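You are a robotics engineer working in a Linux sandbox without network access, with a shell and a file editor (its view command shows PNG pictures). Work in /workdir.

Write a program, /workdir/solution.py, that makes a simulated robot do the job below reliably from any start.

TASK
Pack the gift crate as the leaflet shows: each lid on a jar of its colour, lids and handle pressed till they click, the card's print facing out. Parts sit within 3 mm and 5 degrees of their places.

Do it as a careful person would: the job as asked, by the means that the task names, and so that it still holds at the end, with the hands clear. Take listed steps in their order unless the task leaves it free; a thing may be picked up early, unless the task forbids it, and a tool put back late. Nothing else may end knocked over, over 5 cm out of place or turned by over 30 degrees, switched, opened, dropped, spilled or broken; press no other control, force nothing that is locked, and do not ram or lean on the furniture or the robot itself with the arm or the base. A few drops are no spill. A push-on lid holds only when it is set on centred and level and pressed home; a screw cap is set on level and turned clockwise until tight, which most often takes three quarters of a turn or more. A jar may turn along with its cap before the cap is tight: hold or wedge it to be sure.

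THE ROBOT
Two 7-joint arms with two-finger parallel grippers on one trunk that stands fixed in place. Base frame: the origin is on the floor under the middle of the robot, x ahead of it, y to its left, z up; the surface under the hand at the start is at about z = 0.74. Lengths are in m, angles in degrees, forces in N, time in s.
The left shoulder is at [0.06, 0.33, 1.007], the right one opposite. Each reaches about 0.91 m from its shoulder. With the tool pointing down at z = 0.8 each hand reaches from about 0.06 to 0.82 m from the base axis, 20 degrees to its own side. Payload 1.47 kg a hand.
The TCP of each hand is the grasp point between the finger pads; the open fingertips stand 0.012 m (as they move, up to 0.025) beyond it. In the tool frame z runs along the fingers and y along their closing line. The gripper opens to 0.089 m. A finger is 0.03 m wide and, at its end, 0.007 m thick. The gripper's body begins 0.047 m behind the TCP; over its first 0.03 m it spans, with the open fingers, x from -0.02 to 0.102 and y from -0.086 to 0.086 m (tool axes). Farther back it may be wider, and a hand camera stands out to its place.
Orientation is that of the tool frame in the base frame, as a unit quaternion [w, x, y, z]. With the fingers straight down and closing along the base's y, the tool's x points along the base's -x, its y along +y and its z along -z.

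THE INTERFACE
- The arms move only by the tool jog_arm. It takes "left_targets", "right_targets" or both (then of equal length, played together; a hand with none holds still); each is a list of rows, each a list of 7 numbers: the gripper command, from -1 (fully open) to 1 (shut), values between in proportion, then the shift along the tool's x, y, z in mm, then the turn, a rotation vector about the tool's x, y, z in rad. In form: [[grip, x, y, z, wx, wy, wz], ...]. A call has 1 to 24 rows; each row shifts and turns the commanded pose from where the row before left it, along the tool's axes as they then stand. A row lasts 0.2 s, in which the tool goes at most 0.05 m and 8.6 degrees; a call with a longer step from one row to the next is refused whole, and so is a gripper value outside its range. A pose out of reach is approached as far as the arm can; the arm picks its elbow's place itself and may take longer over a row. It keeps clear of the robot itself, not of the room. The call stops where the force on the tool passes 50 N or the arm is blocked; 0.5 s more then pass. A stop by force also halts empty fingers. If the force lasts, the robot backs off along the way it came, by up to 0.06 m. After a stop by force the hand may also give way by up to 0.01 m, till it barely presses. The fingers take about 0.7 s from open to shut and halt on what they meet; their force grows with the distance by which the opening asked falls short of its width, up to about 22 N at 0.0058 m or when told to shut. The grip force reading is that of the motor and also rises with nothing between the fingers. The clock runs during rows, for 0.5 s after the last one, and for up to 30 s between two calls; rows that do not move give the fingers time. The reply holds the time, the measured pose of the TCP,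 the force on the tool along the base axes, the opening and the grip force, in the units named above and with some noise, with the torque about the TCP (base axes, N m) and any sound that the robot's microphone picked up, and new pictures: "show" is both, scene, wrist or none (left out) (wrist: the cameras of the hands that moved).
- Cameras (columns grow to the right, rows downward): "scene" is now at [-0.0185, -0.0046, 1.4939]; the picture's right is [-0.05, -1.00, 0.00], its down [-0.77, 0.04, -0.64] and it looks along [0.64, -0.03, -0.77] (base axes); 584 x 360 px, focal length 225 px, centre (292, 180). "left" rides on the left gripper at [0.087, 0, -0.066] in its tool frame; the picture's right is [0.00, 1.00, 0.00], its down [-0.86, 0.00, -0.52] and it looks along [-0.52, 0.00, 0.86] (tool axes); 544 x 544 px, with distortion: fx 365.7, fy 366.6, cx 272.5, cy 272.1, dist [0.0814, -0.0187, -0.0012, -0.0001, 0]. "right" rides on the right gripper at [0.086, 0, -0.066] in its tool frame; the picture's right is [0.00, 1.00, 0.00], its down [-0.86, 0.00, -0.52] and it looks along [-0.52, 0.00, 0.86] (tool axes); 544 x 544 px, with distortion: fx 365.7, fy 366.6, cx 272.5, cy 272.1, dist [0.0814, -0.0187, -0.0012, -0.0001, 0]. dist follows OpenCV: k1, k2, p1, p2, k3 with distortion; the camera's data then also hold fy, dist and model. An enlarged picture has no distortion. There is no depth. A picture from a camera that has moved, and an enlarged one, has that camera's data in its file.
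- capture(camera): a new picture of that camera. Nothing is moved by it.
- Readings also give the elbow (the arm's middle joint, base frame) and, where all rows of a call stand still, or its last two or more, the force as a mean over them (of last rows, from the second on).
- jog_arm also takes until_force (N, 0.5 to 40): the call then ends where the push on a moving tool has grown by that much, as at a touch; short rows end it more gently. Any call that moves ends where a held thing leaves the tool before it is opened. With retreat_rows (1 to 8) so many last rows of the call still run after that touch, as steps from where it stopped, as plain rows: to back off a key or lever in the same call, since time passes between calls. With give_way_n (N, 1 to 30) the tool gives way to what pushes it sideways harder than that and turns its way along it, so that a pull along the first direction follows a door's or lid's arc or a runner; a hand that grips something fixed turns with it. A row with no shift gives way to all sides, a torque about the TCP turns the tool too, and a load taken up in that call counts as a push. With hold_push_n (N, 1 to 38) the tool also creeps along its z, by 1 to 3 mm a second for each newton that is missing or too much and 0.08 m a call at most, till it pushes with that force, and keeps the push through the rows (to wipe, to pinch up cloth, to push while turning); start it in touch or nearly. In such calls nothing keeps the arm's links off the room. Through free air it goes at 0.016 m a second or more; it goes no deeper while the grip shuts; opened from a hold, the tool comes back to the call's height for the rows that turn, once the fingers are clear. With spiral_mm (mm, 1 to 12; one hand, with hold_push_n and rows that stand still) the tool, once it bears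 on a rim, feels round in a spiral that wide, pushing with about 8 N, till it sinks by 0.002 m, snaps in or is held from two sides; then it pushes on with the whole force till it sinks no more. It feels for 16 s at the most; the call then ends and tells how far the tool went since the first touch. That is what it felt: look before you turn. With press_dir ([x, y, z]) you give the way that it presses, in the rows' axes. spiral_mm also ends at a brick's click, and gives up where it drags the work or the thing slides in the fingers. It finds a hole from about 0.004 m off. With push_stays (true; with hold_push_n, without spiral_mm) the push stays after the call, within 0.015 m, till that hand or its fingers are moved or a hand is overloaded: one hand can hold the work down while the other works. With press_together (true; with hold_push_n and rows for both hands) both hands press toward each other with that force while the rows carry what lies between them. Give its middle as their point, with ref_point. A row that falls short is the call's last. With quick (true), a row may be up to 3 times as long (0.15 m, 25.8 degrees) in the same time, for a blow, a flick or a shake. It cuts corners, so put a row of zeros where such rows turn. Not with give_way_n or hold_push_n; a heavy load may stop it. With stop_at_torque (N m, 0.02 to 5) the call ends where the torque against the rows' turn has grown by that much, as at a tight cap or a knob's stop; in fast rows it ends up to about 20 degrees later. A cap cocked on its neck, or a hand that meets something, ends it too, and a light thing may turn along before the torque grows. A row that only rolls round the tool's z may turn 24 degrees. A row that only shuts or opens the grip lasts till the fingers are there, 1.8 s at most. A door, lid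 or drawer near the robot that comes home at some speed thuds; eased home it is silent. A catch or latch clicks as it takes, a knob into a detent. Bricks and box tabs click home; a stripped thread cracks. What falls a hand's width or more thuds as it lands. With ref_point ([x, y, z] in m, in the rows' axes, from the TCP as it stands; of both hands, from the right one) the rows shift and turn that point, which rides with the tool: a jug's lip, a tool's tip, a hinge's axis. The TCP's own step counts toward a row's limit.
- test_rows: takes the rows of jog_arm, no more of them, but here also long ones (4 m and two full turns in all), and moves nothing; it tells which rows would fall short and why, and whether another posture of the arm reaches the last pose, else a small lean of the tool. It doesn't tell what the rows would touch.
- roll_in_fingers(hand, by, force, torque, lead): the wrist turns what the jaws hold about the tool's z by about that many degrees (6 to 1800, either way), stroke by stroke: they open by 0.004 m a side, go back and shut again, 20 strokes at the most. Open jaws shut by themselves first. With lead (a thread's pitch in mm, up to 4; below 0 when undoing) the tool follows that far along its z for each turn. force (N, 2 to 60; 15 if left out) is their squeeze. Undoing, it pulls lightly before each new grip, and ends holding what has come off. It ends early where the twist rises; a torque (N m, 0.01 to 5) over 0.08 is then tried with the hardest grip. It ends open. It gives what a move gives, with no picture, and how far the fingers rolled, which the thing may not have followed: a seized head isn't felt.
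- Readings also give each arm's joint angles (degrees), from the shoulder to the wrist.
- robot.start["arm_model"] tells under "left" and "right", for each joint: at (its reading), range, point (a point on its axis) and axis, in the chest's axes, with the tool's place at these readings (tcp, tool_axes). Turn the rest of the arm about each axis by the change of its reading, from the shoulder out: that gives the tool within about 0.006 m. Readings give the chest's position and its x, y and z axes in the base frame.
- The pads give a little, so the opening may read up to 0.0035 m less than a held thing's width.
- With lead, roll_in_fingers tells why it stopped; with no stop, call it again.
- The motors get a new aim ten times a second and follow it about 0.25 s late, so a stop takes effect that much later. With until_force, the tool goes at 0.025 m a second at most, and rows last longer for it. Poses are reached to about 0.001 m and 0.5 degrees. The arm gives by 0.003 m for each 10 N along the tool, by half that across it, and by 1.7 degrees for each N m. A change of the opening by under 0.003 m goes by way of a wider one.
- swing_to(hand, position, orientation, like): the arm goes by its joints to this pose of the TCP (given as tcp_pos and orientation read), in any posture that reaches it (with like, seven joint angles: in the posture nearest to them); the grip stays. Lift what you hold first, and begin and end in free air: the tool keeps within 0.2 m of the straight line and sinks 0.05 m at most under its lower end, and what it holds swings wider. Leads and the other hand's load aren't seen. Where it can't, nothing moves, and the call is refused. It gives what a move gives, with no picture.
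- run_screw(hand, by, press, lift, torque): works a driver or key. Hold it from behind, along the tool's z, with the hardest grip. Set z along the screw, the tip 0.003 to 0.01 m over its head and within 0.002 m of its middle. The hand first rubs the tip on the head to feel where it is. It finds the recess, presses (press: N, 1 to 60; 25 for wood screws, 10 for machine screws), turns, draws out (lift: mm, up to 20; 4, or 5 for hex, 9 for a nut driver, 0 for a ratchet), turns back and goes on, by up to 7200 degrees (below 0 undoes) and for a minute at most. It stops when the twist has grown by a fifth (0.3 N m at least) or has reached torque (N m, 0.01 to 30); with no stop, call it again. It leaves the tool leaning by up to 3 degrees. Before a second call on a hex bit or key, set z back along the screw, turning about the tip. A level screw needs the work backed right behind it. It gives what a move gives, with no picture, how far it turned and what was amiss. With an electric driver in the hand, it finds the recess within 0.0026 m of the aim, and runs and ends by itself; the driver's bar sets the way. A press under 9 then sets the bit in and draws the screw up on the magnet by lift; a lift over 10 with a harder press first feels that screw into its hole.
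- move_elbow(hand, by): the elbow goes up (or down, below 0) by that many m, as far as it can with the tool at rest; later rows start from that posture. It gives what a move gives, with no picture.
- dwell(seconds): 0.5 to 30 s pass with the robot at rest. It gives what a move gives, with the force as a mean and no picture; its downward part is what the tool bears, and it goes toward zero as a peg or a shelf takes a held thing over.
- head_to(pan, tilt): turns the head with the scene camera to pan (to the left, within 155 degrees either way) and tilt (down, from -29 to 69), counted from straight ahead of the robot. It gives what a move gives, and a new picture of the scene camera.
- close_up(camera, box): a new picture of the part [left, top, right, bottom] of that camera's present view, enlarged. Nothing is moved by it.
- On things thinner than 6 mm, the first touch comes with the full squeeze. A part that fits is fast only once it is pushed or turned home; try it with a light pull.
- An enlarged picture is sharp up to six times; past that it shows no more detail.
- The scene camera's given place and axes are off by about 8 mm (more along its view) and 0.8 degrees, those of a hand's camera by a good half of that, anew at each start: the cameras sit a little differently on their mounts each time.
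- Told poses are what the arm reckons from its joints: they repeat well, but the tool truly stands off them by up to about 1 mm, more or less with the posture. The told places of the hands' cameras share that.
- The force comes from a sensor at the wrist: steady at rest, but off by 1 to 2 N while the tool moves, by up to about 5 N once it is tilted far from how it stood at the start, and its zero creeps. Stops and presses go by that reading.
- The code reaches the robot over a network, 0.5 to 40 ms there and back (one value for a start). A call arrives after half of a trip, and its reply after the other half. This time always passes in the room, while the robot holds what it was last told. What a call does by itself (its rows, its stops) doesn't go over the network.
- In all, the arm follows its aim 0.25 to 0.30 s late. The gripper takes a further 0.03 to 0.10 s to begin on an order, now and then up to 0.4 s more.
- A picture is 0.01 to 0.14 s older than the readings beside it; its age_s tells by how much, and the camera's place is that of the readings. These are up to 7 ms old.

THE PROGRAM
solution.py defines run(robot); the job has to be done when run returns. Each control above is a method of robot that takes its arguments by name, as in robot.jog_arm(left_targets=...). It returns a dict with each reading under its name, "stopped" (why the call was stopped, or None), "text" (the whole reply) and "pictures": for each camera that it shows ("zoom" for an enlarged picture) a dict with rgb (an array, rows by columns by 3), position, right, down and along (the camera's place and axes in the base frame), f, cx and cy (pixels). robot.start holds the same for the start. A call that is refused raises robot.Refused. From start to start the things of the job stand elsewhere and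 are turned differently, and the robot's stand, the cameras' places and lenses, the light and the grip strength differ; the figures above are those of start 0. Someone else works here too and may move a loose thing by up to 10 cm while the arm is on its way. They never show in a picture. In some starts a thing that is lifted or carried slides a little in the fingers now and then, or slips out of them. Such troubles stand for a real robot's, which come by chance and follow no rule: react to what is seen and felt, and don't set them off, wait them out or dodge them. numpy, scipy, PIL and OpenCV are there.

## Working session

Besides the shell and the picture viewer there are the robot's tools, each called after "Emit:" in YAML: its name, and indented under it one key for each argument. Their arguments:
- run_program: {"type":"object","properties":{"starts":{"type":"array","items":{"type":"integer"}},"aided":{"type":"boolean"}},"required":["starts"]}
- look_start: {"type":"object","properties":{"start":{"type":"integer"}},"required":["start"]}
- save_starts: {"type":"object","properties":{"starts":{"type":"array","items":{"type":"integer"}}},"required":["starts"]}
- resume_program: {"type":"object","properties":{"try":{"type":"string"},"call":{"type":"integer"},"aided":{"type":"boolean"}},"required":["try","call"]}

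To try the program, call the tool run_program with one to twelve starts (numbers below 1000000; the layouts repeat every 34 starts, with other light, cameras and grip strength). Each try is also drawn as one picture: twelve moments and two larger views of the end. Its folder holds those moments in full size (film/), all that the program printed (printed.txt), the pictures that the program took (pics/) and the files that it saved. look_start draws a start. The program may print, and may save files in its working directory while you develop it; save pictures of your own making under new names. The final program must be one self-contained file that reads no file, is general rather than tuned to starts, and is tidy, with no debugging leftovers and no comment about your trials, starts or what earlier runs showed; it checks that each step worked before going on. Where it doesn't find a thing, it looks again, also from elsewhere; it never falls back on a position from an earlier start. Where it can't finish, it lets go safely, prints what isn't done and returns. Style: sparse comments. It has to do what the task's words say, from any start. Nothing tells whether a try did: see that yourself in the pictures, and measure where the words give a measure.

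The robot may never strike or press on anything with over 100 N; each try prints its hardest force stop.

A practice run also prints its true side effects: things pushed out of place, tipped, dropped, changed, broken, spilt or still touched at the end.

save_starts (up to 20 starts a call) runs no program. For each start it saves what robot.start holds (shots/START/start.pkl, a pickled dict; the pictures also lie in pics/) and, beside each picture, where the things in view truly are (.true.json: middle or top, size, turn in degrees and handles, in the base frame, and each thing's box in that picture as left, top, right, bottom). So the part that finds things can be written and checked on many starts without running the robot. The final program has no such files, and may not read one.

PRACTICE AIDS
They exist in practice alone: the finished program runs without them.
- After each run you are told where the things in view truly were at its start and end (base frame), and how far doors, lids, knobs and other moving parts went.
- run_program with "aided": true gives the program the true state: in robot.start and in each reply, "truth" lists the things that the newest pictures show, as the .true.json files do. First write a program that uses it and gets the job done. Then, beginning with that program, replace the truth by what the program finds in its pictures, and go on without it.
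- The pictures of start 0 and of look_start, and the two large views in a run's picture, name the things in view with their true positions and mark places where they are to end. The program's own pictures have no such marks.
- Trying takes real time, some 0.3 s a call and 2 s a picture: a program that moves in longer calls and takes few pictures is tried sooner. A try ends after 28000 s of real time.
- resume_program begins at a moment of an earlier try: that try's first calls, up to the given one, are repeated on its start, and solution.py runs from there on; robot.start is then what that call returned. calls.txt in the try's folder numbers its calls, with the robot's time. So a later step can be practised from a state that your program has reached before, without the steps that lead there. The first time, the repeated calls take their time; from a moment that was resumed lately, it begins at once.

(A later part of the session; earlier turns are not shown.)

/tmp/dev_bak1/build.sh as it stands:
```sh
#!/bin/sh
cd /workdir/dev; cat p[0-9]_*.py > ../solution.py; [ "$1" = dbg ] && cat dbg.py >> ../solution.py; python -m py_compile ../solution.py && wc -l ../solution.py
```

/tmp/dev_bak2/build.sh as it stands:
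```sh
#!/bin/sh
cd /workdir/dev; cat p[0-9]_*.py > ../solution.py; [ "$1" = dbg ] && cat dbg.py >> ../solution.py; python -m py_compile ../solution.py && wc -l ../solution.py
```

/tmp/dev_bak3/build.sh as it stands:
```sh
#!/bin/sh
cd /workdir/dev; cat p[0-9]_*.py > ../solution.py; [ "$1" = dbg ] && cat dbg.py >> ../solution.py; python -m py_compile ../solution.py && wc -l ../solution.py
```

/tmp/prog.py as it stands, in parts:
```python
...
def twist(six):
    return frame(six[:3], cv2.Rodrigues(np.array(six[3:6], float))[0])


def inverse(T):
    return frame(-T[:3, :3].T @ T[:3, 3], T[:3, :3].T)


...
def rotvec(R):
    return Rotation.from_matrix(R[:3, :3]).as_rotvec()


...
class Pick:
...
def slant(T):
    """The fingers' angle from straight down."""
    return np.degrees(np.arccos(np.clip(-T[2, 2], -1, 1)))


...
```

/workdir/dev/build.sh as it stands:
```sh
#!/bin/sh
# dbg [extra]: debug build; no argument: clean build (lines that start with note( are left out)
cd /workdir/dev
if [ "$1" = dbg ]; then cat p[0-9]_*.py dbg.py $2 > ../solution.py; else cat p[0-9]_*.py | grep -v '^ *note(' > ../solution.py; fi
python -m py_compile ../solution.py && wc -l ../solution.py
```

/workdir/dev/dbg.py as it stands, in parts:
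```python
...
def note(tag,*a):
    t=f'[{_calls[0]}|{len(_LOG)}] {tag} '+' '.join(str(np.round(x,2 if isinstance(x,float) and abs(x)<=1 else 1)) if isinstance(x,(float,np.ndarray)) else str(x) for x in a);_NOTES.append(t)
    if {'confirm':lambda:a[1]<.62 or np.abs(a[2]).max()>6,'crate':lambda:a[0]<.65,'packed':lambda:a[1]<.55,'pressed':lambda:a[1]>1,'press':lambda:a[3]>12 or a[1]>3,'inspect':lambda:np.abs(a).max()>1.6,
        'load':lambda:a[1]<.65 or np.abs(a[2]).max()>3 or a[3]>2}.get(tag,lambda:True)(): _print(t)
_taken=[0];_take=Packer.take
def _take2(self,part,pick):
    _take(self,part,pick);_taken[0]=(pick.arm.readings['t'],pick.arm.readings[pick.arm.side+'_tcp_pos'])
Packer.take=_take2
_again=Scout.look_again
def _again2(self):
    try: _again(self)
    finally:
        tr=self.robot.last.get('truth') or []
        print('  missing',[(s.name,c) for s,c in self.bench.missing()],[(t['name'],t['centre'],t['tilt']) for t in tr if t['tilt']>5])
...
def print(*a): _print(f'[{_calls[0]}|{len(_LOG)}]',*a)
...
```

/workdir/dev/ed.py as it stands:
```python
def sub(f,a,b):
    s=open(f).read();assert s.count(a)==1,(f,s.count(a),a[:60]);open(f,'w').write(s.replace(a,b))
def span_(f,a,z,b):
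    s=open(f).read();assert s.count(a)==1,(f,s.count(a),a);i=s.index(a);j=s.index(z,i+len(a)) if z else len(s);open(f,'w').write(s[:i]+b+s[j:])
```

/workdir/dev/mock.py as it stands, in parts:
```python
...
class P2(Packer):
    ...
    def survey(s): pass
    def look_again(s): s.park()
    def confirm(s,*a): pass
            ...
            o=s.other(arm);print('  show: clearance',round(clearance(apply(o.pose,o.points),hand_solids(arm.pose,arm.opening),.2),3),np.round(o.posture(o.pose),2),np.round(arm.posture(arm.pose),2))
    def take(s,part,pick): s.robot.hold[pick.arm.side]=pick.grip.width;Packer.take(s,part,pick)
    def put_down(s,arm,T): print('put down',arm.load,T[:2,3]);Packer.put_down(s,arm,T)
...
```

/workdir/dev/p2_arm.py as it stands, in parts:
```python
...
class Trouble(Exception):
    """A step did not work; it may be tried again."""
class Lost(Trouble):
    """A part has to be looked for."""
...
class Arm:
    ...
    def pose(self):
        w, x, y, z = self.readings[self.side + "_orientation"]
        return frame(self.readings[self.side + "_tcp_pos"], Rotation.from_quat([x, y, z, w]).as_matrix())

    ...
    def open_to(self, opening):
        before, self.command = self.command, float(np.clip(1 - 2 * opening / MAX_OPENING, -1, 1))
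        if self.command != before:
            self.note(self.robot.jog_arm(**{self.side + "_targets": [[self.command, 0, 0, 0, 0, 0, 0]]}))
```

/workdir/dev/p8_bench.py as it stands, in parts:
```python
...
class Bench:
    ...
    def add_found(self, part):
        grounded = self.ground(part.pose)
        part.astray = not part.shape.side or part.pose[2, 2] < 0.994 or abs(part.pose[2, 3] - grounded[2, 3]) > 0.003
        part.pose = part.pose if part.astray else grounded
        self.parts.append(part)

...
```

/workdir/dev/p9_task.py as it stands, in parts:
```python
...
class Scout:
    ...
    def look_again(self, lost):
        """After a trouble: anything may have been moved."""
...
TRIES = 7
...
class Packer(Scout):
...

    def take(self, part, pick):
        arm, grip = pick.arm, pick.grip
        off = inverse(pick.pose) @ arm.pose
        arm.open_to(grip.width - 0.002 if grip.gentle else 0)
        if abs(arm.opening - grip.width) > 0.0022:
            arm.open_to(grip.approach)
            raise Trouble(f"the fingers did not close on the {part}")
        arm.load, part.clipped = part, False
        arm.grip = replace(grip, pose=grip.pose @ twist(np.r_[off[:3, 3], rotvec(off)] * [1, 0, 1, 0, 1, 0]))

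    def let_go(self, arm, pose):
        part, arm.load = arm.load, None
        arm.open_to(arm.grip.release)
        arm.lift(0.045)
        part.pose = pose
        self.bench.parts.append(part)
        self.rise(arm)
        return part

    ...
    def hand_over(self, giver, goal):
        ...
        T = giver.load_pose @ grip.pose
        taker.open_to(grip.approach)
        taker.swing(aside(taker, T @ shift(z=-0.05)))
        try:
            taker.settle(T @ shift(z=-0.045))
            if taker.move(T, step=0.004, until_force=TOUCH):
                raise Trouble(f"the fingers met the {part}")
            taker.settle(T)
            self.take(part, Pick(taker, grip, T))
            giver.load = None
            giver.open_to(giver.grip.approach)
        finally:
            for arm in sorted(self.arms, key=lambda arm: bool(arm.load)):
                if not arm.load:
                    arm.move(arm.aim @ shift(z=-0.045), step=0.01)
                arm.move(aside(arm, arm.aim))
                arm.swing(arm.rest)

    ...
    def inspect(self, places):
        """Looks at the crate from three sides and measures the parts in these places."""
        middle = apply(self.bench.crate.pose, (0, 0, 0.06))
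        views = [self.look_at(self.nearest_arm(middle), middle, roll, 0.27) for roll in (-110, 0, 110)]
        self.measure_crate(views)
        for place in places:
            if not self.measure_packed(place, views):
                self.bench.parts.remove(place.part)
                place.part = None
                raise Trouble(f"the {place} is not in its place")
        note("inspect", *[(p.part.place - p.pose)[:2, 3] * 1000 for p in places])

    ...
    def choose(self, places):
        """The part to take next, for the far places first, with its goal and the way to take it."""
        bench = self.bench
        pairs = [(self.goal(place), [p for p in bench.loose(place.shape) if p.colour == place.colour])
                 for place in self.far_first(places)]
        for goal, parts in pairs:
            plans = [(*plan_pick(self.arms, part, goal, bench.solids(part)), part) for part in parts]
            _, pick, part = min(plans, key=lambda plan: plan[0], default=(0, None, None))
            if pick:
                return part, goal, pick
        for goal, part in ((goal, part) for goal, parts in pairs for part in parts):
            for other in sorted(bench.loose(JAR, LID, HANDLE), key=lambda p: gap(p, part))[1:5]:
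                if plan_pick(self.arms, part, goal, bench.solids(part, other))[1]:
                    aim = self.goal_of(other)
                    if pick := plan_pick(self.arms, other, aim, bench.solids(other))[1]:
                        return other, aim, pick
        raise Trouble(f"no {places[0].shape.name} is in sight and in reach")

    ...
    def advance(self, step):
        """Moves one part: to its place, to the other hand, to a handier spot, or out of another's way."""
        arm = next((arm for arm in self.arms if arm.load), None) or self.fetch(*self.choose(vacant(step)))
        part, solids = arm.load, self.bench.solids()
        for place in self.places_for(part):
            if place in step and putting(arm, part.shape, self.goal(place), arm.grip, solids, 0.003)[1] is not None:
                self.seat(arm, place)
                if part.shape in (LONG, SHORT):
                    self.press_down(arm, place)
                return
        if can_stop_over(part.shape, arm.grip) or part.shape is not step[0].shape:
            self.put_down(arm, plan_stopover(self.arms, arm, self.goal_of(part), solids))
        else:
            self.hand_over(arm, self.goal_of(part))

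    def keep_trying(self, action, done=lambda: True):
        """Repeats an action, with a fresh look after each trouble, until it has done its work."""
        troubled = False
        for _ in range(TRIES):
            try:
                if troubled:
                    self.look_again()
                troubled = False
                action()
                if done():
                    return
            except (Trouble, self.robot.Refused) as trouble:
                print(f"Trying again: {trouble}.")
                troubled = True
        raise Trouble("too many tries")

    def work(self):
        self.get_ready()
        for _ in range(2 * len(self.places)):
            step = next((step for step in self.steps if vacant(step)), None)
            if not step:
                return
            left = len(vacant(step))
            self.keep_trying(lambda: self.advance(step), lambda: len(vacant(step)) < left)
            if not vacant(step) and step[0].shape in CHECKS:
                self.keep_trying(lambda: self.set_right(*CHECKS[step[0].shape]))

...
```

```bash
cd /workdir/dev && cp -r /workdir/dev /tmp/dev_bak4 && cat > /tmp/e.py <<'EOF'
from ed import *
f='p9_task.py'
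span_(f,'    def take(self','    def let_go','''    def take(self, part, pick):
        """Shuts the fingers; returns whether the part is between them."""
        arm, grip = pick.arm, pick.grip
        off = inverse(pick.pose) @ arm.pose
        arm.open_to(grip.width - 0.002 if grip.gentle else 0)
        note("take", part, (arm.opening - grip.width) * 1000)
        if abs(arm.opening - grip.width) > (0.0014 if grip.gentle else 0.0022):
            arm.open_to(grip.approach)
            return False
        arm.load, part.clipped, part.astray = part, False, False
        arm.grip = replace(grip, pose=grip.pose @ twist(np.r_[off[:3, 3], rotvec(off)] * [1, 0, 1, 0, 1, 0]))
        return True

''')
sub(f,'''            self.take(part, Pick(taker, grip, T))
''','''            if not self.take(part, Pick(taker, grip, T)):
                raise Trouble(f"the other hand did not get hold of the {part}")
''')
sub(f,'''                self.bench.parts.remove(place.part)
                place.part = None
                raise Trouble(f"the {place} is not in its place")
''','''                raise Lost(place.part, "is not in its place")
''')
sub(f,'''"""The part to take next, for the far places first, with its goal and the way to take it."""''','''"""The part to take next, with its goal and the way to take it: a fallen one first, then one for a far place."""''')
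sub(f,'''        for goal, parts in pairs:
            plans''','''        for goal, parts in [(goal, [p for p in parts if p.astray]) for goal, parts in pairs] + pairs:
            plans''')
sub(f,'''or part.shape is not step[0].shape:''','''or part.shape is not step[0].shape and slant(arm.grip.pose) < 70:''')
span_(f,'    def keep_trying','    def work','''    def forget(self, part):
        self.lost.append(part)
        self.bench.parts = [p for p in self.bench.parts if p is not part]
        for place in self.places:
            if place.part is part:
                place.part = None

    def keep_trying(self, action, done=lambda: True):
        """Repeats an action, with a fresh look after each trouble, until it has done its work."""
        troubled, lost = False, None
        for _ in range(TRIES):
            try:
                if troubled:
                    self.look_again(lost)
                troubled = False
                action()
                if done():
                    return
            except (Trouble, self.robot.Refused) as trouble:
                print(f"Trying again: {trouble}.")
                troubled, lost = True, getattr(trouble, "part", None)
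                if lost:
                    self.forget(lost)
        raise Trouble("too many tries")

''')
sub('dbg.py','''    _take(self,part,pick);_taken[0]=(pick.arm.readings['t'],pick.arm.readings[pick.arm.side+'_tcp_pos'])''','''    r=_take(self,part,pick);_taken[0]=(pick.arm.readings['t'],pick.arm.readings[pick.arm.side+'_tcp_pos']);return r''')
sub('dbg.py','''def _again2(self):
    try: _again(self)''','''def _again2(self,lost):
    try: _again(self,lost)''')
sub('dbg.py',"""'crate':lambda""","""'take':lambda:abs(a[1])>1,'crate':lambda""")
sub('mock.py','def look_again(s): ','def look_again(s,lost): ')
sub('mock.py',';Packer.take(s,part,pick)',';return Packer.take(s,part,pick)')
sub('p8_bench.py','''        part.astray = not part.shape.side or part.pose[2, 2] < 0.994 or abs(part.pose[2, 3] - grounded[2, 3]) > 0.003
''','''        part.astray = not (part.shape.side and part.pose[2, 2] > 0.994 and abs(part.pose[2, 3] - grounded[2, 3]) < 0.003)
''')
EOF
cp /tmp/e.py ./_e.py && python _e.py && rm _e.py && nproc && (time python mock.py 0) 2>&1 | tail -8
```

```text
2
  show: clearance 0.074 [  0.48 128.61] [ 0.47 31.18]
  show: clearance 0.074 [  0.48 128.61] [ 0.42 33.46]
0 calls 429 32

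real	0m33.075s
user	0m32.844s
sys	0m0.071s
```

```bash
cd /workdir/dev && ls ../runs | tail -20; ls /tmp/h_* ; (for s in 2 3 5 6; do timeout 550 python t16.py jar,lid,div,card,handle 020_start$s > /tmp/t16_$s.txt 2>&1 & done; wait); cat /tmp/t16_*.txt
```

```text
016_start3
017_start0
017_start1
017_start11
017_start12
017_start4
017_start7
018_start11
019_start0
019_start1
019_start10
019_start11
019_start12
019_start14
019_start16
019_start4
020_start2
020_start3
020_start5
020_start6
/tmp/h_020_start2_12.pkl
/tmp/h_020_start2_35.pkl
/tmp/h_020_start2_38.pkl
/tmp/h_020_start2_41.pkl
/tmp/h_020_start2_44.pkl
/tmp/h_020_start5_33.pkl
/tmp/h_020_start5_36.pkl
/tmp/h_020_start5_39.pkl
/tmp/h_020_start5_42.pkl
/tmp/h_020_start6_35.pkl
/tmp/h_020_start6_38.pkl
/tmp/h_020_start6_41.pkl
/tmp/h_020_start6_44.pkl
020_start2 12 red jar 0.89 tilt 90 [0.36 0.17 0.77] cost 51 ('left', 'slant 45 grip 45', 0.0515) 1s
020_start2 16 yellow lid 0.87 tilt 164 [ 0.54 -0.24  0.76] cost 29 ('left', 'slant 16 grip 180', 0.0525) 2s
020_start2 20 green jar 0.92 tilt 90 [ 0.77 -0.03  0.77] cost inf None 1s
020_start2 28 yellow jar 0.80 tilt 89 [0.92 0.26 0.77] cost inf None 1s
020_start2 32 red lid 0.91 tilt 176 [ 0.62 -0.45  0.75] cost 33 ('right', 'slant 10 grip 173', 0.0525) 2s
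020_start2 35 long divider 0.87 tilt 51 [0.73 0.08 0.77] cost 54 ('right', 'slant 51 grip 0', 0.004) 1s
020_start2 38 short divider 0.74 tilt 71 [0.73 0.09 0.77] cost inf None 0s
020_start2 41 card 0.96 tilt 91 [ 0.74 -0.35  0.76] cost 27 ('right', 'slant 5 grip 90', np.float64(0.056)) 2s
020_start2 44 handle 0.84 tilt 102 [ 0.6  -0.22  0.78] cost 31 ('right', 'slant 12 grip 90', np.float64(0.011999999999999997)) 9s
020_start3 12 red jar 0.92 tilt 90 [0.39 0.15 0.77] cost 51 ('right', 'slant 41 grip 49', 0.0515) 1s
020_start3 16 green lid 0.94 tilt 14 [ 0.62 -0.19  0.75] cost 3 ('right', 'slant 7 grip 7', 0.0525) 1s
020_start5 18 red jar 0.88 tilt 90 [0.58 0.08 0.77] cost 53 ('left', 'slant 35 grip 55', 0.0515) 1s
020_start5 26 green jar 0.91 tilt 90 [0.45 0.2  0.77] cost 50 ('left', 'slant 45 grip 45', 0.0515) 1s
020_start5 33 long divider 0.89 tilt 0 [0.78 0.27 0.77] cost 4 ('left', 'slant 4 grip 0', 0.004) 1s
020_start5 36 short divider 0.92 tilt 4 [0.7  0.18 0.78] cost 1 ('left', 'slant 4 grip 0', 0.004) 1s
020_start5 39 card not found 0.48
020_start5 42 handle 0.69 tilt 12 [ 0.66 -0.39  0.8 ] cost 4 ('right', 'slant 12 grip 0', 0.018) 0s
020_start6 12 yellow jar 0.94 tilt 45 [ 0.49 -0.    0.79] cost 13 ('left', 'slant 24 grip 21', 0.0515) 2s
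020_start6 20 yellow jar 0.89 tilt 91 [0.54 0.3  0.77] cost 56 ('left', 'slant 37 grip 55', 0.0515) 2s
020_start6 28 red jar 1.00 tilt 79 [0.7  0.14 0.78] cost inf None 2s
020_start6 35 long divider 0.99 tilt 91 [0.74 0.23 0.76] cost 26 ('left', 'slant 3 grip 90', np.float64(0.04)) 3s
020_start6 38 short divider 0.82 tilt 89 [0.63 0.14 0.75] cost inf None 1s
020_start6 41 card 0.95 tilt 0 [ 0.73 -0.3   0.77] cost 1 ('right', 'slant 0 grip 0', 0.003) 0s
020_start6 44 handle 0.90 tilt 1 [ 0.62 -0.2   0.8 ] cost 1 ('right', 'slant 1 grip 0', 0.018) 0s
```

```bash
cd /workdir/dev && ./build.sh dbg
```

```text
2142 ../solution.py
```

Emit:
run_program:
  starts: [36,37,39,40,41,42,43,13,15,17]
  aided: true

```text
start 36: the program ran to its end; ended at 1327 s after 826 calls; force stops 0; side effects: none; picture: runs/021_start36/film.png
truly, at the start (base frame, m): gift crate middle [0.628, -0.095, 0.764], turned -87.0 degrees; long divider middle [0.791, 0.177, 0.766], turned -91.0 degrees; short divider middle [0.717, 0.178, 0.766], turned -1.0 degrees; short divider middle [0.754, 0.178, 0.766], turned -1.0 degrees; chilli jar middle [0.37, 0.226, 0.782], turned -131.0 degrees; chilli jar middle [0.448, 0.051, 0.782], turned -132.0 degrees; celery jar middle [0.576, 0.261, 0.786], turned -91.0 degrees; celery jar middle [0.764, -0.022, 0.782], turned 123.0 degrees; cheese jar middle [0.579, 0.173, 0.786], turned 105.0 degrees; cheese jar middle [0.842, 0.233, 0.782], turned 7.0 degrees; gift card middle [0.782, -0.354, 0.774], turned -90.0 degrees; red lid middle [0.615, -0.568, 0.746], turned 97.0 degrees; red lid middle [0.736, -0.379, 0.75], turned 164.0 degrees; green lid middle [0.432, -0.103, 0.746], turned 17.0 degrees; green lid middle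 [0.491, -0.463, 0.746], turned 79.0 degrees; yellow lid middle [0.462, -0.225, 0.746], turned 104.0 degrees
truly, at the end (base frame, m): gift crate middle [0.627, -0.098, 0.764], turned -86.0 degrees; long divider middle [0.631, -0.098, 0.767], turned -87.0 degrees; short divider middle [0.633, -0.13, 0.767], turned 94.0 degrees; short divider middle [0.629, -0.066, 0.767], turned 93.0 degrees; chilli jar middle [0.595, -0.036, 0.789], turned -172.0 degrees; chilli jar middle [0.66, -0.032, 0.789], turned -149.0 degrees; celery jar middle [0.663, -0.097, 0.789], turned -80.0 degrees; celery jar middle [0.599, -0.1, 0.789], turned 50.0 degrees; cheese jar middle [0.667, -0.159, 0.789], turned 42.0 degrees; cheese jar middle [0.603, -0.164, 0.789], turned -16.0 degrees; gift card middle [0.56, -0.101, 0.78], turned -87.0 degrees; red lid middle [0.595, -0.036, 0.829], turned -169.0 degrees; red lid middle [0.66, -0.032, 0.829], turned -161.0 degrees; green lid middle [0.663, -0.097, 0.829], turned 5.0 degrees; green lid middle [0.599, -0.1, 0.829], turned 112.0 degrees; yellow lid middle [0.603, -0.164, 0.829], turned 107.0 degrees
[72|13]   TRUE slide long divider [-0.6  0.1  6.6] 4
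[79|13] miss long divider 43.1 True
[84|14] load long divider 0.81 [-0.6 -0.2  9.5] 5.1
[303|30] confirm red jar 0.0 [-7.7 -6.8]
[303|30] Trying again: the red jar is not where it was.
[317|33] hunt red jar 0.84 [429.5 139.6 783. ] 0.37
[327|36] hunt red jar 0.75 [429.5 139.5 783. ] 0.54
[338|37]   missing [] []
[613|64] Trying again: the right arm stopped on its way: fell short.
[625|65]   missing [] []
[673|71] inspect [-0.   0.3] [0.4 0.7] [0.4 2.3] [ 1.3 -0. ] [-0.1  0.7] [-0.9 -0. ]
[673|71] straighten green lid
[785|81] miss card 5.9 True
[825|86] The crate is packed.
[826|86] FINAL 16 worst 2.0 []
[826|86] calls 826 cpu 112

start 37: the program ran to its end; ended at 1087 s after 706 calls; force stops 0; side effects: none; picture: runs/021_start37/film.png
truly, at the start (base frame, m): gift crate middle [0.585, -0.047, 0.764], turned -85.0 degrees; long divider middle [0.731, 0.233, 0.766], turned -89.0 degrees; short divider middle [0.657, 0.232, 0.766], turned 1.0 degrees; short divider middle [0.694, 0.232, 0.766], turned 1.0 degrees; chilli jar middle [0.373, 0.11, 0.782], turned -18.0 degrees; chilli jar middle [0.516, 0.15, 0.786], turned -9.0 degrees; celery jar middle [0.514, 0.31, 0.786], turned -89.0 degrees; celery jar middle [0.598, 0.151, 0.786], turned 111.0 degrees; cheese jar middle [0.597, 0.27, 0.786], turned 88.0 degrees; cheese jar middle [0.515, 0.23, 0.786], turned -49.0 degrees; gift card middle [0.732, -0.304, 0.774], turned -90.0 degrees; red lid middle [0.42, -0.171, 0.746], turned 82.0 degrees; red lid middle [0.728, -0.123, 0.746], turned 75.0 degrees; green lid middle [0.425, 0.028, 0.746], turned -169.0 degrees; green lid middle [0.618, -0.245, 0.75], turned 2.0 degrees; yellow lid middle [0.382, -0.263, 0.746], turned -143.0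 degrees
truly, at the end (base frame, m): gift crate middle [0.586, -0.048, 0.764], turned -85.0 degrees; long divider middle [0.59, -0.048, 0.767], turned -84.0 degrees; short divider middle [0.587, -0.016, 0.767], turned 95.0 degrees; short divider middle [0.594, -0.08, 0.767], turned 95.0 degrees; chilli jar middle [0.552, 0.013, 0.789], turned -20.0 degrees; chilli jar middle [0.616, 0.019, 0.789], turned -40.0 degrees; celery jar middle [0.623, -0.045, 0.789], turned -105.0 degrees; celery jar middle [0.559, -0.052, 0.789], turned 109.0 degrees; cheese jar middle [0.565, -0.115, 0.789], turned 109.0 degrees; cheese jar middle [0.627, -0.109, 0.789], turned -118.0 degrees; gift card middle [0.519, -0.054, 0.78], turned -85.0 degrees; red lid middle [0.616, 0.019, 0.829], turned 88.0 degrees; red lid middle [0.552, 0.013, 0.829], turned 88.0 degrees; green lid middle [0.623, -0.045, 0.829], turned 168.0 degrees; green lid middle [0.559, -0.052, 0.829], turned -38.0 degrees; yellow lid middle [0.627, -0.109, 0.829], turned -160.0 degrees
[705|67] The crate is packed.
[706|67] FINAL 16 worst 2.1 []
[706|67] calls 706 cpu 71

start 39: the program ran to its end; ended at 1127 s after 736 calls; force stops 0; side effects: none; picture: runs/021_start39/film.png
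truly, at the start (base frame, m): gift crate middle [0.524, -0.045, 0.764], turned -176.0 degrees; long divider middle [0.778, 0.27, 0.766], turned -90.0 degrees; short divider middle [0.704, 0.27, 0.766], turned 0.0 degrees; short divider middle [0.741, 0.27, 0.766], turned 0.0 degrees; chilli jar middle [0.382, 0.23, 0.782], turned -126.0 degrees; chilli jar middle [0.735, -0.013, 0.782], turned -87.0 degrees; celery jar middle [0.468, 0.239, 0.782], turned 81.0 degrees; celery jar middle [0.867, 0.302, 0.782], turned 27.0 degrees; cheese jar middle [0.576, 0.357, 0.786], turned 146.0 degrees; cheese jar middle [0.646, 0.216, 0.786], turned 153.0 degrees; gift card middle [0.782, -0.254, 0.774], turned -90.0 degrees; red lid middle [0.718, -0.447, 0.746], turned -65.0 degrees; red lid middle [0.732, -0.094, 0.746], turned 70.0 degrees; green lid middle [0.644, -0.212, 0.75], turned -90.0 degrees; green lid middle [0.437, -0.222, 0.746], turned -79.0 degrees; yellow lid middle [0.604, -0.477, 0.746], turned -104.0 degrees
truly, at the end (base frame, m): gift crate middle [0.523, -0.047, 0.764], turned -176.0 degrees; long divider middle [0.523, -0.052, 0.767], turned 4.0 degrees; short divider middle [0.492, -0.054, 0.767], turned 4.0 degrees; short divider middle [0.555, -0.049, 0.767], turned -176.0 degrees; chilli jar middle [0.589, -0.078, 0.789], turned -144.0 degrees; chilli jar middle [0.584, -0.015, 0.789], turned -60.0 degrees; celery jar middle [0.524, -0.083, 0.789], turned 123.0 degrees; celery jar middle [0.52, -0.019, 0.789], turned -14.0 degrees; cheese jar middle [0.458, -0.025, 0.789], turned 105.0 degrees; cheese jar middle [0.462, -0.088, 0.789], turned 120.0 degrees; gift card middle [0.519, 0.02, 0.78], turned -176.0 degrees; red lid middle [0.584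, -0.015, 0.829], turned -23.0 degrees; red lid middle [0.589, -0.078, 0.829], turned 68.0 degrees; green lid middle [0.52, -0.019, 0.829], turned -55.0 degrees; green lid middle [0.524, -0.083, 0.829], turned -66.0 degrees; yellow lid middle [0.462, -0.088, 0.829], turned -62.0 degrees
[508|49] crate 0.6 [-0.8  0.1]
[593|58] inspect [-0.6 -1.7] [ 0.3 -0.2] [ 0.5 -0.7] [ 1.3 -0.8] [-0.8  0.3] [ 0.2 -0.4]
[593|58] straighten red lid
[703|68]   TRUE slide card [-1.7  0.4  0.8] 2
[735|71] The crate is packed.
[736|71] FINAL 16 worst 2.1 []
[736|71] calls 736 cpu 76

start 40: the program ran to its end; ended at 1054 s after 678 calls; force stops 0; side effects: none; picture: runs/021_start40/film.png
truly, at the start (base frame, m): gift crate middle [0.59, -0.06, 0.764], turned -90.0 degrees; long divider middle [0.728, 0.22, 0.766], turned -90.0 degrees; short divider middle [0.654, 0.22, 0.766], turned 0.0 degrees; short divider middle [0.691, 0.22, 0.766], turned 0.0 degrees; chilli jar middle [0.806, 0.276, 0.782], turned -110.0 degrees; chilli jar middle [0.402, 0.158, 0.782], turned -117.0 degrees; celery jar middle [0.391, 0.28, 0.782], turned 73.0 degrees; celery jar middle [0.727, -0.006, 0.782], turned 156.0 degrees; cheese jar middle [0.594, 0.3, 0.786], turned 30.0 degrees; cheese jar middle [0.415, 0.041, 0.782], turned -78.0 degrees; gift card middle [0.732, -0.304, 0.774], turned -90.0 degrees; red lid middle [0.393, -0.31, 0.746], turned -178.0 degrees; red lid middle [0.678, -0.326, 0.75], turned -59.0 degrees; green lid middle [0.81, -0.314, 0.746], turned 173.0 degrees; green lid middle [0.56, -0.343, 0.75], turned 35.0 degrees; yellow lid middle [0.42, -0.208, 0.746], turned -172.0 degrees
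truly, at the end (base frame, m): gift crate middle [0.589, -0.063, 0.764], turned -89.0 degrees; long divider middle [0.593, -0.063, 0.767], turned -89.0 degrees; short divider middle [0.593, -0.095, 0.767], turned 91.0 degrees; short divider middle [0.593, -0.031, 0.767], turned -89.0 degrees; chilli jar middle [0.56, 0.002, 0.789], turned -147.0 degrees; chilli jar middle [0.623, 0.001, 0.789], turned -147.0 degrees; celery jar middle [0.625, -0.063, 0.789], turned 28.0 degrees; celery jar middle [0.562, -0.063, 0.789], turned 149.0 degrees; cheese jar middle [0.562, -0.128, 0.789], turned 60.0 degrees; cheese jar middle [0.627, -0.127, 0.789], turned -107.0 degrees; gift card middle [0.522, -0.063, 0.78], turned -90.0 degrees; red lid middle [0.56, 0.002, 0.829], turned 167.0 degrees; red lid middle [0.623, 0.001, 0.829], turned -29.0 degrees; green lid middle [0.562, -0.063, 0.829], turned -66.0 degrees; green lid middle [0.625, -0.063, 0.829], turned 36.0 degrees; yellow lid middle [0.627, -0.127, 0.829], turned -172.0 degrees
[677|67] The crate is packed.
[678|67] FINAL 16 worst 1.7 []
[678|67] calls 678 cpu 72

start 41: the program ran to its end; ended at 1169 s after 743 calls; force stops 0; side effects: none; picture: runs/021_start41/film.png
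truly, at the start (base frame, m): gift crate middle [0.624, -0.057, 0.764], turned -142.0 degrees; long divider middle [0.728, 0.22, 0.766], turned -90.0 degrees; short divider middle [0.654, 0.22, 0.766], turned 0.0 degrees; short divider middle [0.691, 0.22, 0.766], turned 0.0 degrees; chilli jar middle [0.606, 0.13, 0.786], turned -69.0 degrees; chilli jar middle [0.4, 0.163, 0.782], turned 115.0 degrees; celery jar middle [0.512, 0.3, 0.786], turned -90.0 degrees; celery jar middle [0.393, 0.063, 0.782], turned 41.0 degrees; cheese jar middle [0.297, 0.23, 0.782], turned -141.0 degrees; cheese jar middle [0.405, -0.076, 0.782], turned 131.0 degrees; gift card middle [0.732, -0.304, 0.774], turned -90.0 degrees; red lid middle [0.335, -0.337, 0.746], turned -97.0 degrees; red lid middle [0.857, -0.335, 0.746], turned 45.0 degrees; green lid middle [0.524, -0.26, 0.75], turned -165.0 degrees; green lid middle [0.627, -0.526, 0.746], turned -32.0 degrees; yellow lid middle [0.378, -0.23, 0.746], turned 167.0 degrees
truly, at the end (base frame, m): gift crate middle [0.624, -0.06, 0.764], turned -142.0 degrees; long divider middle [0.627, -0.063, 0.767], turned -142.0 degrees; short divider middle [0.652, -0.043, 0.767], turned 38.0 degrees; short divider middle [0.602, -0.083, 0.767], turned 38.0 degrees; chilli jar middle [0.657, 0.003, 0.789], turned -136.0 degrees; chilli jar middle [0.697, -0.049, 0.789], turned 18.0 degrees; celery jar middle [0.607, -0.037, 0.789], turned -118.0 degrees; celery jar middle [0.646, -0.089, 0.789], turned 13.0 degrees; cheese jar middle [0.597, -0.128, 0.789], turned 174.0 degrees; cheese jar middle [0.557, -0.078, 0.789], turned -123.0 degrees; gift card middle [0.583, -0.007, 0.78], turned -142.0 degrees; red lid middle [0.697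, -0.049, 0.829], turned -89.0 degrees; red lid middle [0.657, 0.003, 0.829], turned 106.0 degrees; green lid middle [0.607, -0.037, 0.829], turned 99.0 degrees; green lid middle [0.646, -0.089, 0.829], turned 13.0 degrees; yellow lid middle [0.597, -0.128, 0.829], turned -178.0 degrees
[614|65] straighten yellow lid
[742|78] The crate is packed.
[743|78] FINAL 16 worst 1.7 []
[743|78] calls 743 cpu 77

start 42: the program ran to its end; ended at 1274 s after 778 calls; force stops 0; side effects: none; picture: runs/021_start42/film.png
truly, at the start (base frame, m): gift crate middle [0.59, -0.01, 0.764], turned -90.0 degrees; long divider middle [0.728, 0.27, 0.766], turned -90.0 degrees; short divider middle [0.654, 0.27, 0.766], turned 0.0 degrees; short divider middle [0.691, 0.27, 0.766], turned 0.0 degrees; chilli jar middle [0.866, 0.332, 0.782], turned -59.0 degrees; chilli jar middle [0.512, 0.19, 0.786], turned -10.0 degrees; celery jar middle [0.413, 0.286, 0.782], turned 62.0 degrees; celery jar middle [0.713, 0.088, 0.782], turned 80.0 degrees; cheese jar middle [0.603, 0.204, 0.786], turned -1.0 degrees; cheese jar middle [0.409, 0.12, 0.782], turned -40.0 degrees; gift card middle [0.732, -0.254, 0.774], turned -90.0 degrees; red lid middle [0.552, -0.325, 0.75], turned -13.0 degrees; red lid middle [0.724, -0.015, 0.746], turned 43.0 degrees; green lid middle [0.555, -0.444, 0.746], turned -44.0 degrees; green lid middle [0.546, -0.206, 0.75], turned 61.0 degrees; yellow lid middle [0.307, -0.226, 0.746], turned -146.0 degrees
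truly, at the end (base frame, m): gift crate middle [0.592, -0.012, 0.764], turned -90.0 degrees; long divider middle [0.596, -0.012, 0.767], turned -90.0 degrees; short divider middle [0.596, 0.02, 0.767], turned -89.0 degrees; short divider middle [0.596, -0.044, 0.767], turned 91.0 degrees; chilli jar middle [0.32, -0.34, 0.782], turned -128.0 degrees; chilli jar middle [0.627, 0.052, 0.789], turned -47.0 degrees; celery jar middle [0.628, -0.012, 0.789], turned 40.0 degrees; celery jar middle [0.564, -0.013, 0.789], turned 73.0 degrees; cheese jar middle [0.565, -0.077, 0.789], turned 32.0 degrees; cheese jar middle [0.628, -0.075, 0.789], turned -70.0 degrees; gift card middle [0.732, -0.254, 0.774], turned -90.0 degrees; red lid middle [0.552, -0.325, 0.75], turned -13.0 degrees; red lid middle [0.724, -0.015, 0.746], turned 43.0 degrees; green lid middle [0.555, -0.444, 0.746], turned -44.0 degrees; green lid middle [0.546, -0.206, 0.75], turned 61.0 degrees; yellow lid middle [0.307, -0.226, 0.746], turned -146.0 degrees
[243|24] take yellow jar -51.5
[244|24] Trying again: the yellow jar was not between the fingers.
[258|27] hunt yellow jar 0.92 [590.5 261.1 787. ] 0.72
[269|28]   missing [] []
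[382|39]   SLIP 635.5 taken at (631.6, [0.8607, 0.3279, 0.8118]) now [0.8612, 0.3275, 0.9318] in ['<lambda>', 'advance', 'fetch', 'rise']
[382|39] Trying again: the red jar slipped out of the fingers.
[397|42] hunt red jar 0.93 [830.6 313.8 782.2] 0.47
[407|43]   missing [] []
[411|43] Trying again: the left arm stopped on its way: fell short.
[440|49]   missing [] []
[469|52] miss red jar 38.8 True
[487|54] miss red jar 39.0 True
[491|54] load jar 0.9 [ 0.1 -0.1  6.3] 0.73
[494|55] miss red jar 39.2 True
[504|56] miss red jar 39.4 True
[512|57] miss red jar 39.5 True
[531|59] miss red jar 37.1 True
[540|60] miss red jar 39.3 True
[550|61] miss red jar 39.3 True
[551|61] put_down red jar
[561|62] Trying again: the red jar would not go home.
[572|63]   missing [] []
[593|65] load jar 0.66 [10.1 -0.6 21.5] 0.77
[593|66]   TRUE slide red jar [10.1 -1.2 29.9] 10
[601|67] load jar 0.58 [ 5.5 -0.  -5.5] 0.42
[607|67] load jar 0.69 [ 8.9  0.  24.7] 0.67
[607|68]   TRUE slide red jar [ 8.4  0.2 31.6] 7
[613|68] load jar 0.7 [10.1  0.  21.9] 1.1
[613|69]   TRUE slide red jar [ 8.4  0.2 31.3] 6
[619|69] load jar 0.68 [ 9.9 -0.  22.3] 1.0
[619|70]   TRUE slide red jar [ 7.7 -0.1 31.7] 7
[625|70] load jar 0.7 [ 9.7  0.  22.7] 0.95
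[625|71]   TRUE slide red jar [ 7.8 -0.5 31.4] 7
[630|71] Trying again: the left arm stopped on its way: fell short.
[674|82]   missing [('handle', ''), ('card', '')] [('chilli jar', [0.346, -0.595, 0.969], 6)]
[674|82] Trying again: the left arm stopped on its way: fell short.
[716|93]   missing [('handle', ''), ('card', '')] [('chilli jar', [0.346, -0.595, 0.969], 6)]
[716|93] Trying again: the left arm stopped on its way: fell short.
[758|104]   missing [('handle', ''), ('card', '')] [('chilli jar', [0.346, -0.595, 0.969], 6)]
[758|104] Trying again: the left arm stopped on its way: fell short.
[758|104] Stopped: too many tries.
[758|104] put_down red jar
[764|104] load jar 0.89 [ 5.3  0.1 32.3] 6.3
[764|105]   TRUE slide red jar [ 0.6 -0.3 -1.2] 7
[777|106] Not packed: red jar, red lid, red lid, green lid, green lid, yellow lid, yellow lid, handle, card.
[778|106] FINAL 16 worst 461.6 7 out
[778|106] calls 778 cpu 159

start 43: the program ran to its end; ended at 1297 s after 822 calls; force stops 0; side effects: none; picture: runs/021_start43/film.png
truly, at the start (base frame, m): gift crate middle [0.462, -0.053, 0.764], turned 1.0 degrees; long divider middle [0.728, 0.23, 0.766], turned -90.0 degrees; short divider middle [0.654, 0.23, 0.766], turned 0.0 degrees; short divider middle [0.691, 0.23, 0.766], turned 0.0 degrees; chilli jar middle [0.506, 0.171, 0.786], turned 180.0 degrees; chilli jar middle [0.686, -0.075, 0.782], turned 107.0 degrees; celery jar middle [0.511, 0.309, 0.786], turned -90.0 degrees; celery jar middle [0.601, 0.208, 0.786], turned -21.0 degrees; cheese jar middle [0.593, 0.31, 0.786], turned 30.0 degrees; cheese jar middle [0.325, 0.201, 0.782], turned -128.0 degrees; gift card middle [0.732, -0.304, 0.774], turned -90.0 degrees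; red lid middle [0.683, -0.161, 0.746], turned 66.0 degrees; red lid middle [0.649, -0.273, 0.75], turned 17.0 degrees; green lid middle [0.559, -0.176, 0.746], turned -10.0 degrees; green lid middle [0.55, -0.257, 0.75], turned -7.0 degrees; yellow lid middle [0.384, -0.222, 0.746], turned -74.0 degrees
truly, at the end (base frame, m): gift crate middle [0.462, -0.054, 0.764], turned 1.0 degrees; long divider middle [0.462, -0.051, 0.767], turned 1.0 degrees; short divider middle [0.43, -0.051, 0.767], turned 1.0 degrees; short divider middle [0.494, -0.05, 0.767], turned -179.0 degrees; chilli jar middle [0.399, -0.083, 0.789], turned 150.0 degrees; chilli jar middle [0.398, -0.019, 0.789], turned 123.0 degrees; celery jar middle [0.462, -0.083, 0.789], turned -89.0 degrees; celery jar middle [0.462, -0.019, 0.789], turned -65.0 degrees; cheese jar middle [0.526, -0.082, 0.789], turned -7.0 degrees; cheese jar middle [0.527, -0.018, 0.789], turned -135.0 degrees; gift card middle [0.463, -0.122, 0.78], turned 1.0 degrees; red lid middle [0.399, -0.083, 0.829], turned 66.0 degrees; red lid middle [0.398, -0.019, 0.829], turned 18.0 degrees; green lid middle [0.462, -0.083, 0.829], turned -39.0 degrees; green lid middle [0.462, -0.019, 0.829], turned -44.0 degrees; yellow lid middle [0.526, -0.082, 0.829], turned 1.0 degrees
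[144|15]   SLIP 243.9 taken at (240.8, [0.6543, 0.2551, 0.7945]) now [0.6546, 0.255, 0.908] in ['<lambda>', 'advance', 'fetch', 'rise']
[144|15] Trying again: the short divider slipped out of the fingers.
[159|18] hunt short divider 0.92 [654.  231.5 767. ] 0.45
[175|20]   missing [] []
[386|39] confirm red jar 0.07 [4.4 8. ]
[386|39] Trying again: the red jar is not where it was.
[399|42] hunt red jar 0.82 [705.2 -11.3 782.4] 0.39
[409|43]   missing [] []
[736|74] Trying again: the card slipped out of the fingers.
[751|77] hunt card 0.96 [ 732.1 -313.3  774.6] 0.19
[761|78]   missing [] []
[783|81] load card 0.93 [-0.1  0.1  1. ] 3.4
[821|85] The crate is packed.
[822|85] FINAL 16 worst 1.8 []
[822|85] calls 822 cpu 143

start 13: the program ran to its end; ended at 1130 s after 729 calls; force stops 0; side effects: none; picture: runs/021_start13/film.png
truly, at the start (base frame, m): gift crate middle [0.59, -0.06, 0.764], turned -90.0 degrees; long divider middle [0.728, 0.22, 0.766], turned -90.0 degrees; short divider middle [0.654, 0.22, 0.766], turned 0.0 degrees; short divider middle [0.691, 0.22, 0.766], turned 0.0 degrees; chilli jar middle [0.399, -0.047, 0.782], turned 39.0 degrees; chilli jar middle [0.504, 0.22, 0.786], turned -10.0 degrees; celery jar middle [0.299, 0.264, 0.782], turned 3.0 degrees; celery jar middle [0.363, 0.155, 0.782], turned 118.0 degrees; cheese jar middle [0.566, 0.306, 0.786], turned -37.0 degrees; cheese jar middle [0.6, 0.126, 0.786], turned -151.0 degrees; gift card middle [0.732, -0.304, 0.774], turned -90.0 degrees; red lid middle [0.319, -0.242, 0.746], turned -138.0 degrees; red lid middle [0.718, -0.106, 0.746], turned -40.0 degrees; green lid middle [0.396, -0.153, 0.746], turned -1.0 degrees; green lid middle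 [0.592, -0.498, 0.746], turned -118.0 degrees; yellow lid middle [0.523, -0.319, 0.75], turned -14.0 degrees
truly, at the end (base frame, m): gift crate middle [0.592, -0.062, 0.764], turned -90.0 degrees; long divider middle [0.596, -0.062, 0.767], turned -90.0 degrees; short divider middle [0.596, -0.094, 0.767], turned 90.0 degrees; short divider middle [0.596, -0.03, 0.767], turned -90.0 degrees; chilli jar middle [0.563, 0.002, 0.789], turned 47.0 degrees; chilli jar middle [0.628, 0.003, 0.789], turned -56.0 degrees; celery jar middle [0.565, -0.062, 0.789], turned -5.0 degrees; celery jar middle [0.629, -0.061, 0.789], turned 81.0 degrees; cheese jar middle [0.564, -0.126, 0.789], turned -7.0 degrees; cheese jar middle [0.629, -0.126, 0.789], turned -166.0 degrees; gift card middle [0.524, -0.062, 0.78], turned -90.0 degrees; red lid middle [0.628, 0.003, 0.829], turned -146.0 degrees; red lid middle [0.563, 0.002, 0.829], turned 36.0 degrees; green lid middle [0.629, -0.061, 0.829], turned -1.0 degrees; green lid middle [0.565, -0.062, 0.829], turned -80.0 degrees; yellow lid middle [0.629, -0.126, 0.829], turned 1.0 degrees
[728|75] The crate is packed.
[729|75] FINAL 16 worst 1.8 []
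[729|75] calls 729 cpu 80

start 15: the program ran to its end; ended at 2496 s after 1503 calls; force stops 0; side effects: none; picture: runs/021_start15/film.png
truly, at the start (base frame, m): gift crate middle [0.579, 0.058, 0.764], turned -90.0 degrees; long divider middle [0.728, 0.32, 0.766], turned -90.0 degrees; short divider middle [0.654, 0.32, 0.766], turned 0.0 degrees; short divider middle [0.691, 0.32, 0.766], turned 0.0 degrees; chilli jar middle [0.453, 0.067, 0.782], turned 26.0 degrees; chilli jar middle [0.325, 0.228, 0.782], turned -138.0 degrees; celery jar middle [0.512, 0.4, 0.786], turned -90.0 degrees; celery jar middle [0.534, 0.24, 0.786], turned -103.0 degrees; cheese jar middle [0.84, 0.33, 0.782], turned -114.0 degrees; cheese jar middle [0.605, 0.328, 0.786], turned 179.0 degrees; gift card middle [0.732, -0.204, 0.774], turned -90.0 degrees; red lid middle [0.831, -0.22, 0.746], turned -5.0 degrees; red lid middle [0.325, -0.204, 0.746], turned -111.0 degrees; green lid middle [0.72, -0.001, 0.746], turned 54.0 degrees; green lid middle [0.414, -0.054, 0.746], turned 75.0 degrees; yellow lid middle [0.549, -0.169, 0.75], turned -111.0 degrees
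truly, at the end (base frame, m): gift crate middle [0.572, 0.05, 0.764], turned -89.0 degrees; long divider middle [0.575, 0.05, 0.767], turned -90.0 degrees; short divider middle [0.575, 0.018, 0.767], turned -89.0 degrees; short divider middle [0.575, 0.081, 0.767], turned 91.0 degrees; chilli jar middle [0.544, 0.114, 0.789], turned 27.0 degrees; chilli jar middle [0.608, 0.113, 0.789], turned -179.0 degrees; celery jar middle [0.544, 0.049, 0.789], turned -104.0 degrees; celery jar middle [0.608, 0.049, 0.789], turned -172.0 degrees; cheese jar middle [0.545, -0.016, 0.789], turned -145.0 degrees; cheese jar middle [0.609, -0.015, 0.789], turned 151.0 degrees; gift card middle [0.505, 0.049, 0.78], turned -89.0 degrees; red lid middle [0.544, 0.114, 0.829], turned 87.0 degrees; red lid middle [0.608, 0.113, 0.829], turned -29.0 degrees; green lid middle [0.544, 0.049, 0.829], turned 39.0 degrees; green lid middle [0.608, 0.049, 0.829], turned 68.0 degrees; yellow lid middle [0.609, -0.015, 0.829], turned -140.0 degrees
] miss short divider 22.0 True
[636|68]   TRUE slide short divider [ 0.8 -0.3  2.7] 177
[643|68] miss short divider 21.9 True
[647|69]   TRUE slide short divider [ 1.3 -0.6  2.5] 177
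[655|69] miss short divider 21.9 True
[659|70]   TRUE slide short divider [ 0.8 -0.3  3.1] 177
[667|70] miss short divider 21.8 True
[672|71] load short divider 0.75 [-0.5  0.1  1.1] 3.1
[679|72]   TRUE slide short divider [ 3.3 -0.3  5.5] 173
[687|72] miss short divider 38.5 True
[691|73]   TRUE slide short divider [ 4.6 -0.2  8.3] 169
[697|74]   TRUE slide short divider [ 5.  -1.2  7.7] 169
[705|74] miss short divider 35.0 True
[706|74] Trying again: the short divider would not go home.
[716|75]   missing [] [('short divider', [0.326, -0.614, 0.978], 152)]
[722|76]   TRUE slide short divider [ 5.  -0.8  7.4] 169
[730|76] miss short divider 38.5 True
[736|77] load short divider 0.75 [-1.8  0.   4.1] 11.1
[743|78]   TRUE slide short divider [ 3.  -0.7  2.8] 176
[751|78] miss short divider 39.7 True
[755|79]   TRUE slide short divider [ 3.3 -0.2  2.9] 175
[763|79] miss short divider 39.2 True
[767|80]   TRUE slide short divider [ 4.3 -0.4  3.9] 172
[771|80] miss short divider 38.6 True
[775|81]   TRUE slide short divider [ 4.8 -1.   4.4] 172
[780|81] miss short divider 38.8 True
[786|82] load short divider 0.84 [-0.8  0.1  2.4] 8.5
[786|82] Trying again: the short divider cannot be brought to its place.
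[799|83]   missing [] [('short divider', [0.33, -0.61, 0.973], 143)]
[803|83]   SLIP 1398.3 taken at (665.9, [0.6103, 0.0265, 0.8154]) now [0.4333, -0.2959, 0.9824] in ['advance', 'seat', 'line_up', 'travel']
[803|83] Trying again: the short divider slipped out of the fingers.
[818|86] hunt short divider 0.84 [ 387.7 -318.1  741.5] 90.2
[834|88]   missing [] [('short divider', [0.388, -0.318, 0.742], 90)]
[851|90] hand_over short divider
[860|91]   TRUE slide short divider [-0.5 -0.2  4. ] 46
[871|91]   SLIP 1532.9 taken at (1502.3, [0.3893, -0.3583, 0.7643]) now [0.4691, -0.0238, 1.0278] in ['_w', 'hand_over', '_take2', 'take']
[880|92]   TRUE slide short divider [-1.6  0.1  3.5] 0
[889|92] press short divider 3.6 3.6 7 
[1228|125] load lid 0.87 [-0.2  0.   1.1] 3.6
[1233|126] miss red lid 8.5 True
[1239|127] load lid 0.94 [ 1.2 -0.1  0.1] 2.3
[1346|137] inspect [-1.6  0.1] [1.4 0.6] [1.  1.3] [0.8 0.3] [1.1 0.4] [0.3 0.5]
[1346|137] straighten red lid
[1366|138] straighten green lid
[1502|151] The crate is packed.
[1503|151] FINAL 16 worst 2.3 []
[1503|151] calls 1503 cpu 257

start 17: the program ran to its end; ended at 1118 s after 718 calls; force stops 0; side effects: none; picture: runs/021_start17/film.png
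truly, at the start (base frame, m): gift crate middle [0.485, -0.109, 0.764], turned 169.0 degrees; long divider middle [0.789, 0.179, 0.766], turned -90.0 degrees; short divider middle [0.715, 0.179, 0.766], turned 0.0 degrees; short divider middle [0.752, 0.179, 0.766], turned 0.0 degrees; chilli jar middle [0.443, 0.273, 0.782], turned 123.0 degrees; chilli jar middle [0.373, 0.135, 0.782], turned -105.0 degrees; celery jar middle [0.573, 0.259, 0.786], turned -90.0 degrees; celery jar middle [0.726, -0.178, 0.782], turned 17.0 degrees; cheese jar middle [0.723, 0.004, 0.782], turned 106.0 degrees; cheese jar middle [0.645, 0.126, 0.786], turned -17.0 degrees; gift card middle [0.782, -0.354, 0.774], turned -90.0 degrees; red lid middle [0.696, -0.388, 0.75], turned 124.0 degrees; red lid middle [0.726, -0.079, 0.746], turned 97.0 degrees; green lid middle [0.706, -0.577, 0.746], turned 65.0 degrees; green lid middle [0.914, -0.411, 0.746], turned -66.0 degrees; yellow lid middle [0.409, -0.311, 0.746], turned 88.0 degrees
truly, at the end (base frame, m): gift crate middle [0.484, -0.109, 0.764], turned 169.0 degrees; long divider middle [0.483, -0.113, 0.767], turned -11.0 degrees; short divider middle [0.515, -0.119, 0.767], turned -11.0 degrees; short divider middle [0.451, -0.107, 0.767], turned -11.0 degrees; chilli jar middle [0.552, -0.093, 0.789], turned 97.0 degrees; chilli jar middle [0.541, -0.157, 0.789], turned -144.0 degrees; celery jar middle [0.478, -0.143, 0.789], turned -78.0 degrees; celery jar middle [0.488, -0.081, 0.789], turned -25.0 degrees; cheese jar middle [0.425, -0.071, 0.789], turned 73.0 degrees; cheese jar middle [0.414, -0.134, 0.789], turned 10.0 degrees; gift card middle [0.496, -0.043, 0.78], turned 169.0 degrees; red lid middle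 [0.541, -0.157, 0.829], turned 106.0 degrees; red lid middle [0.552, -0.093, 0.829], turned 3.0 degrees; green lid middle [0.478, -0.143, 0.829], turned 99.0 degrees; green lid middle [0.488, -0.081, 0.829], turned -32.0 degrees; yellow lid middle [0.414, -0.134, 0.829], turned 114.0 degrees
[170|17] confirm red jar 0.72 [-6.4  4.4]
[526|48] load lid 0.96 [ 0.1  0.1 -0.7] 2.1
[526|49] packed green jar 0.0
[590|54] load lid 0.91 [ 0.  -0.1  0.8] 3.4
[717|67] The crate is packed.
[718|67] FINAL 16 worst 2.7 ['cheese jar [ 1.  2. -0.] tilt 0']
[718|67] calls 718 cpu 67
```

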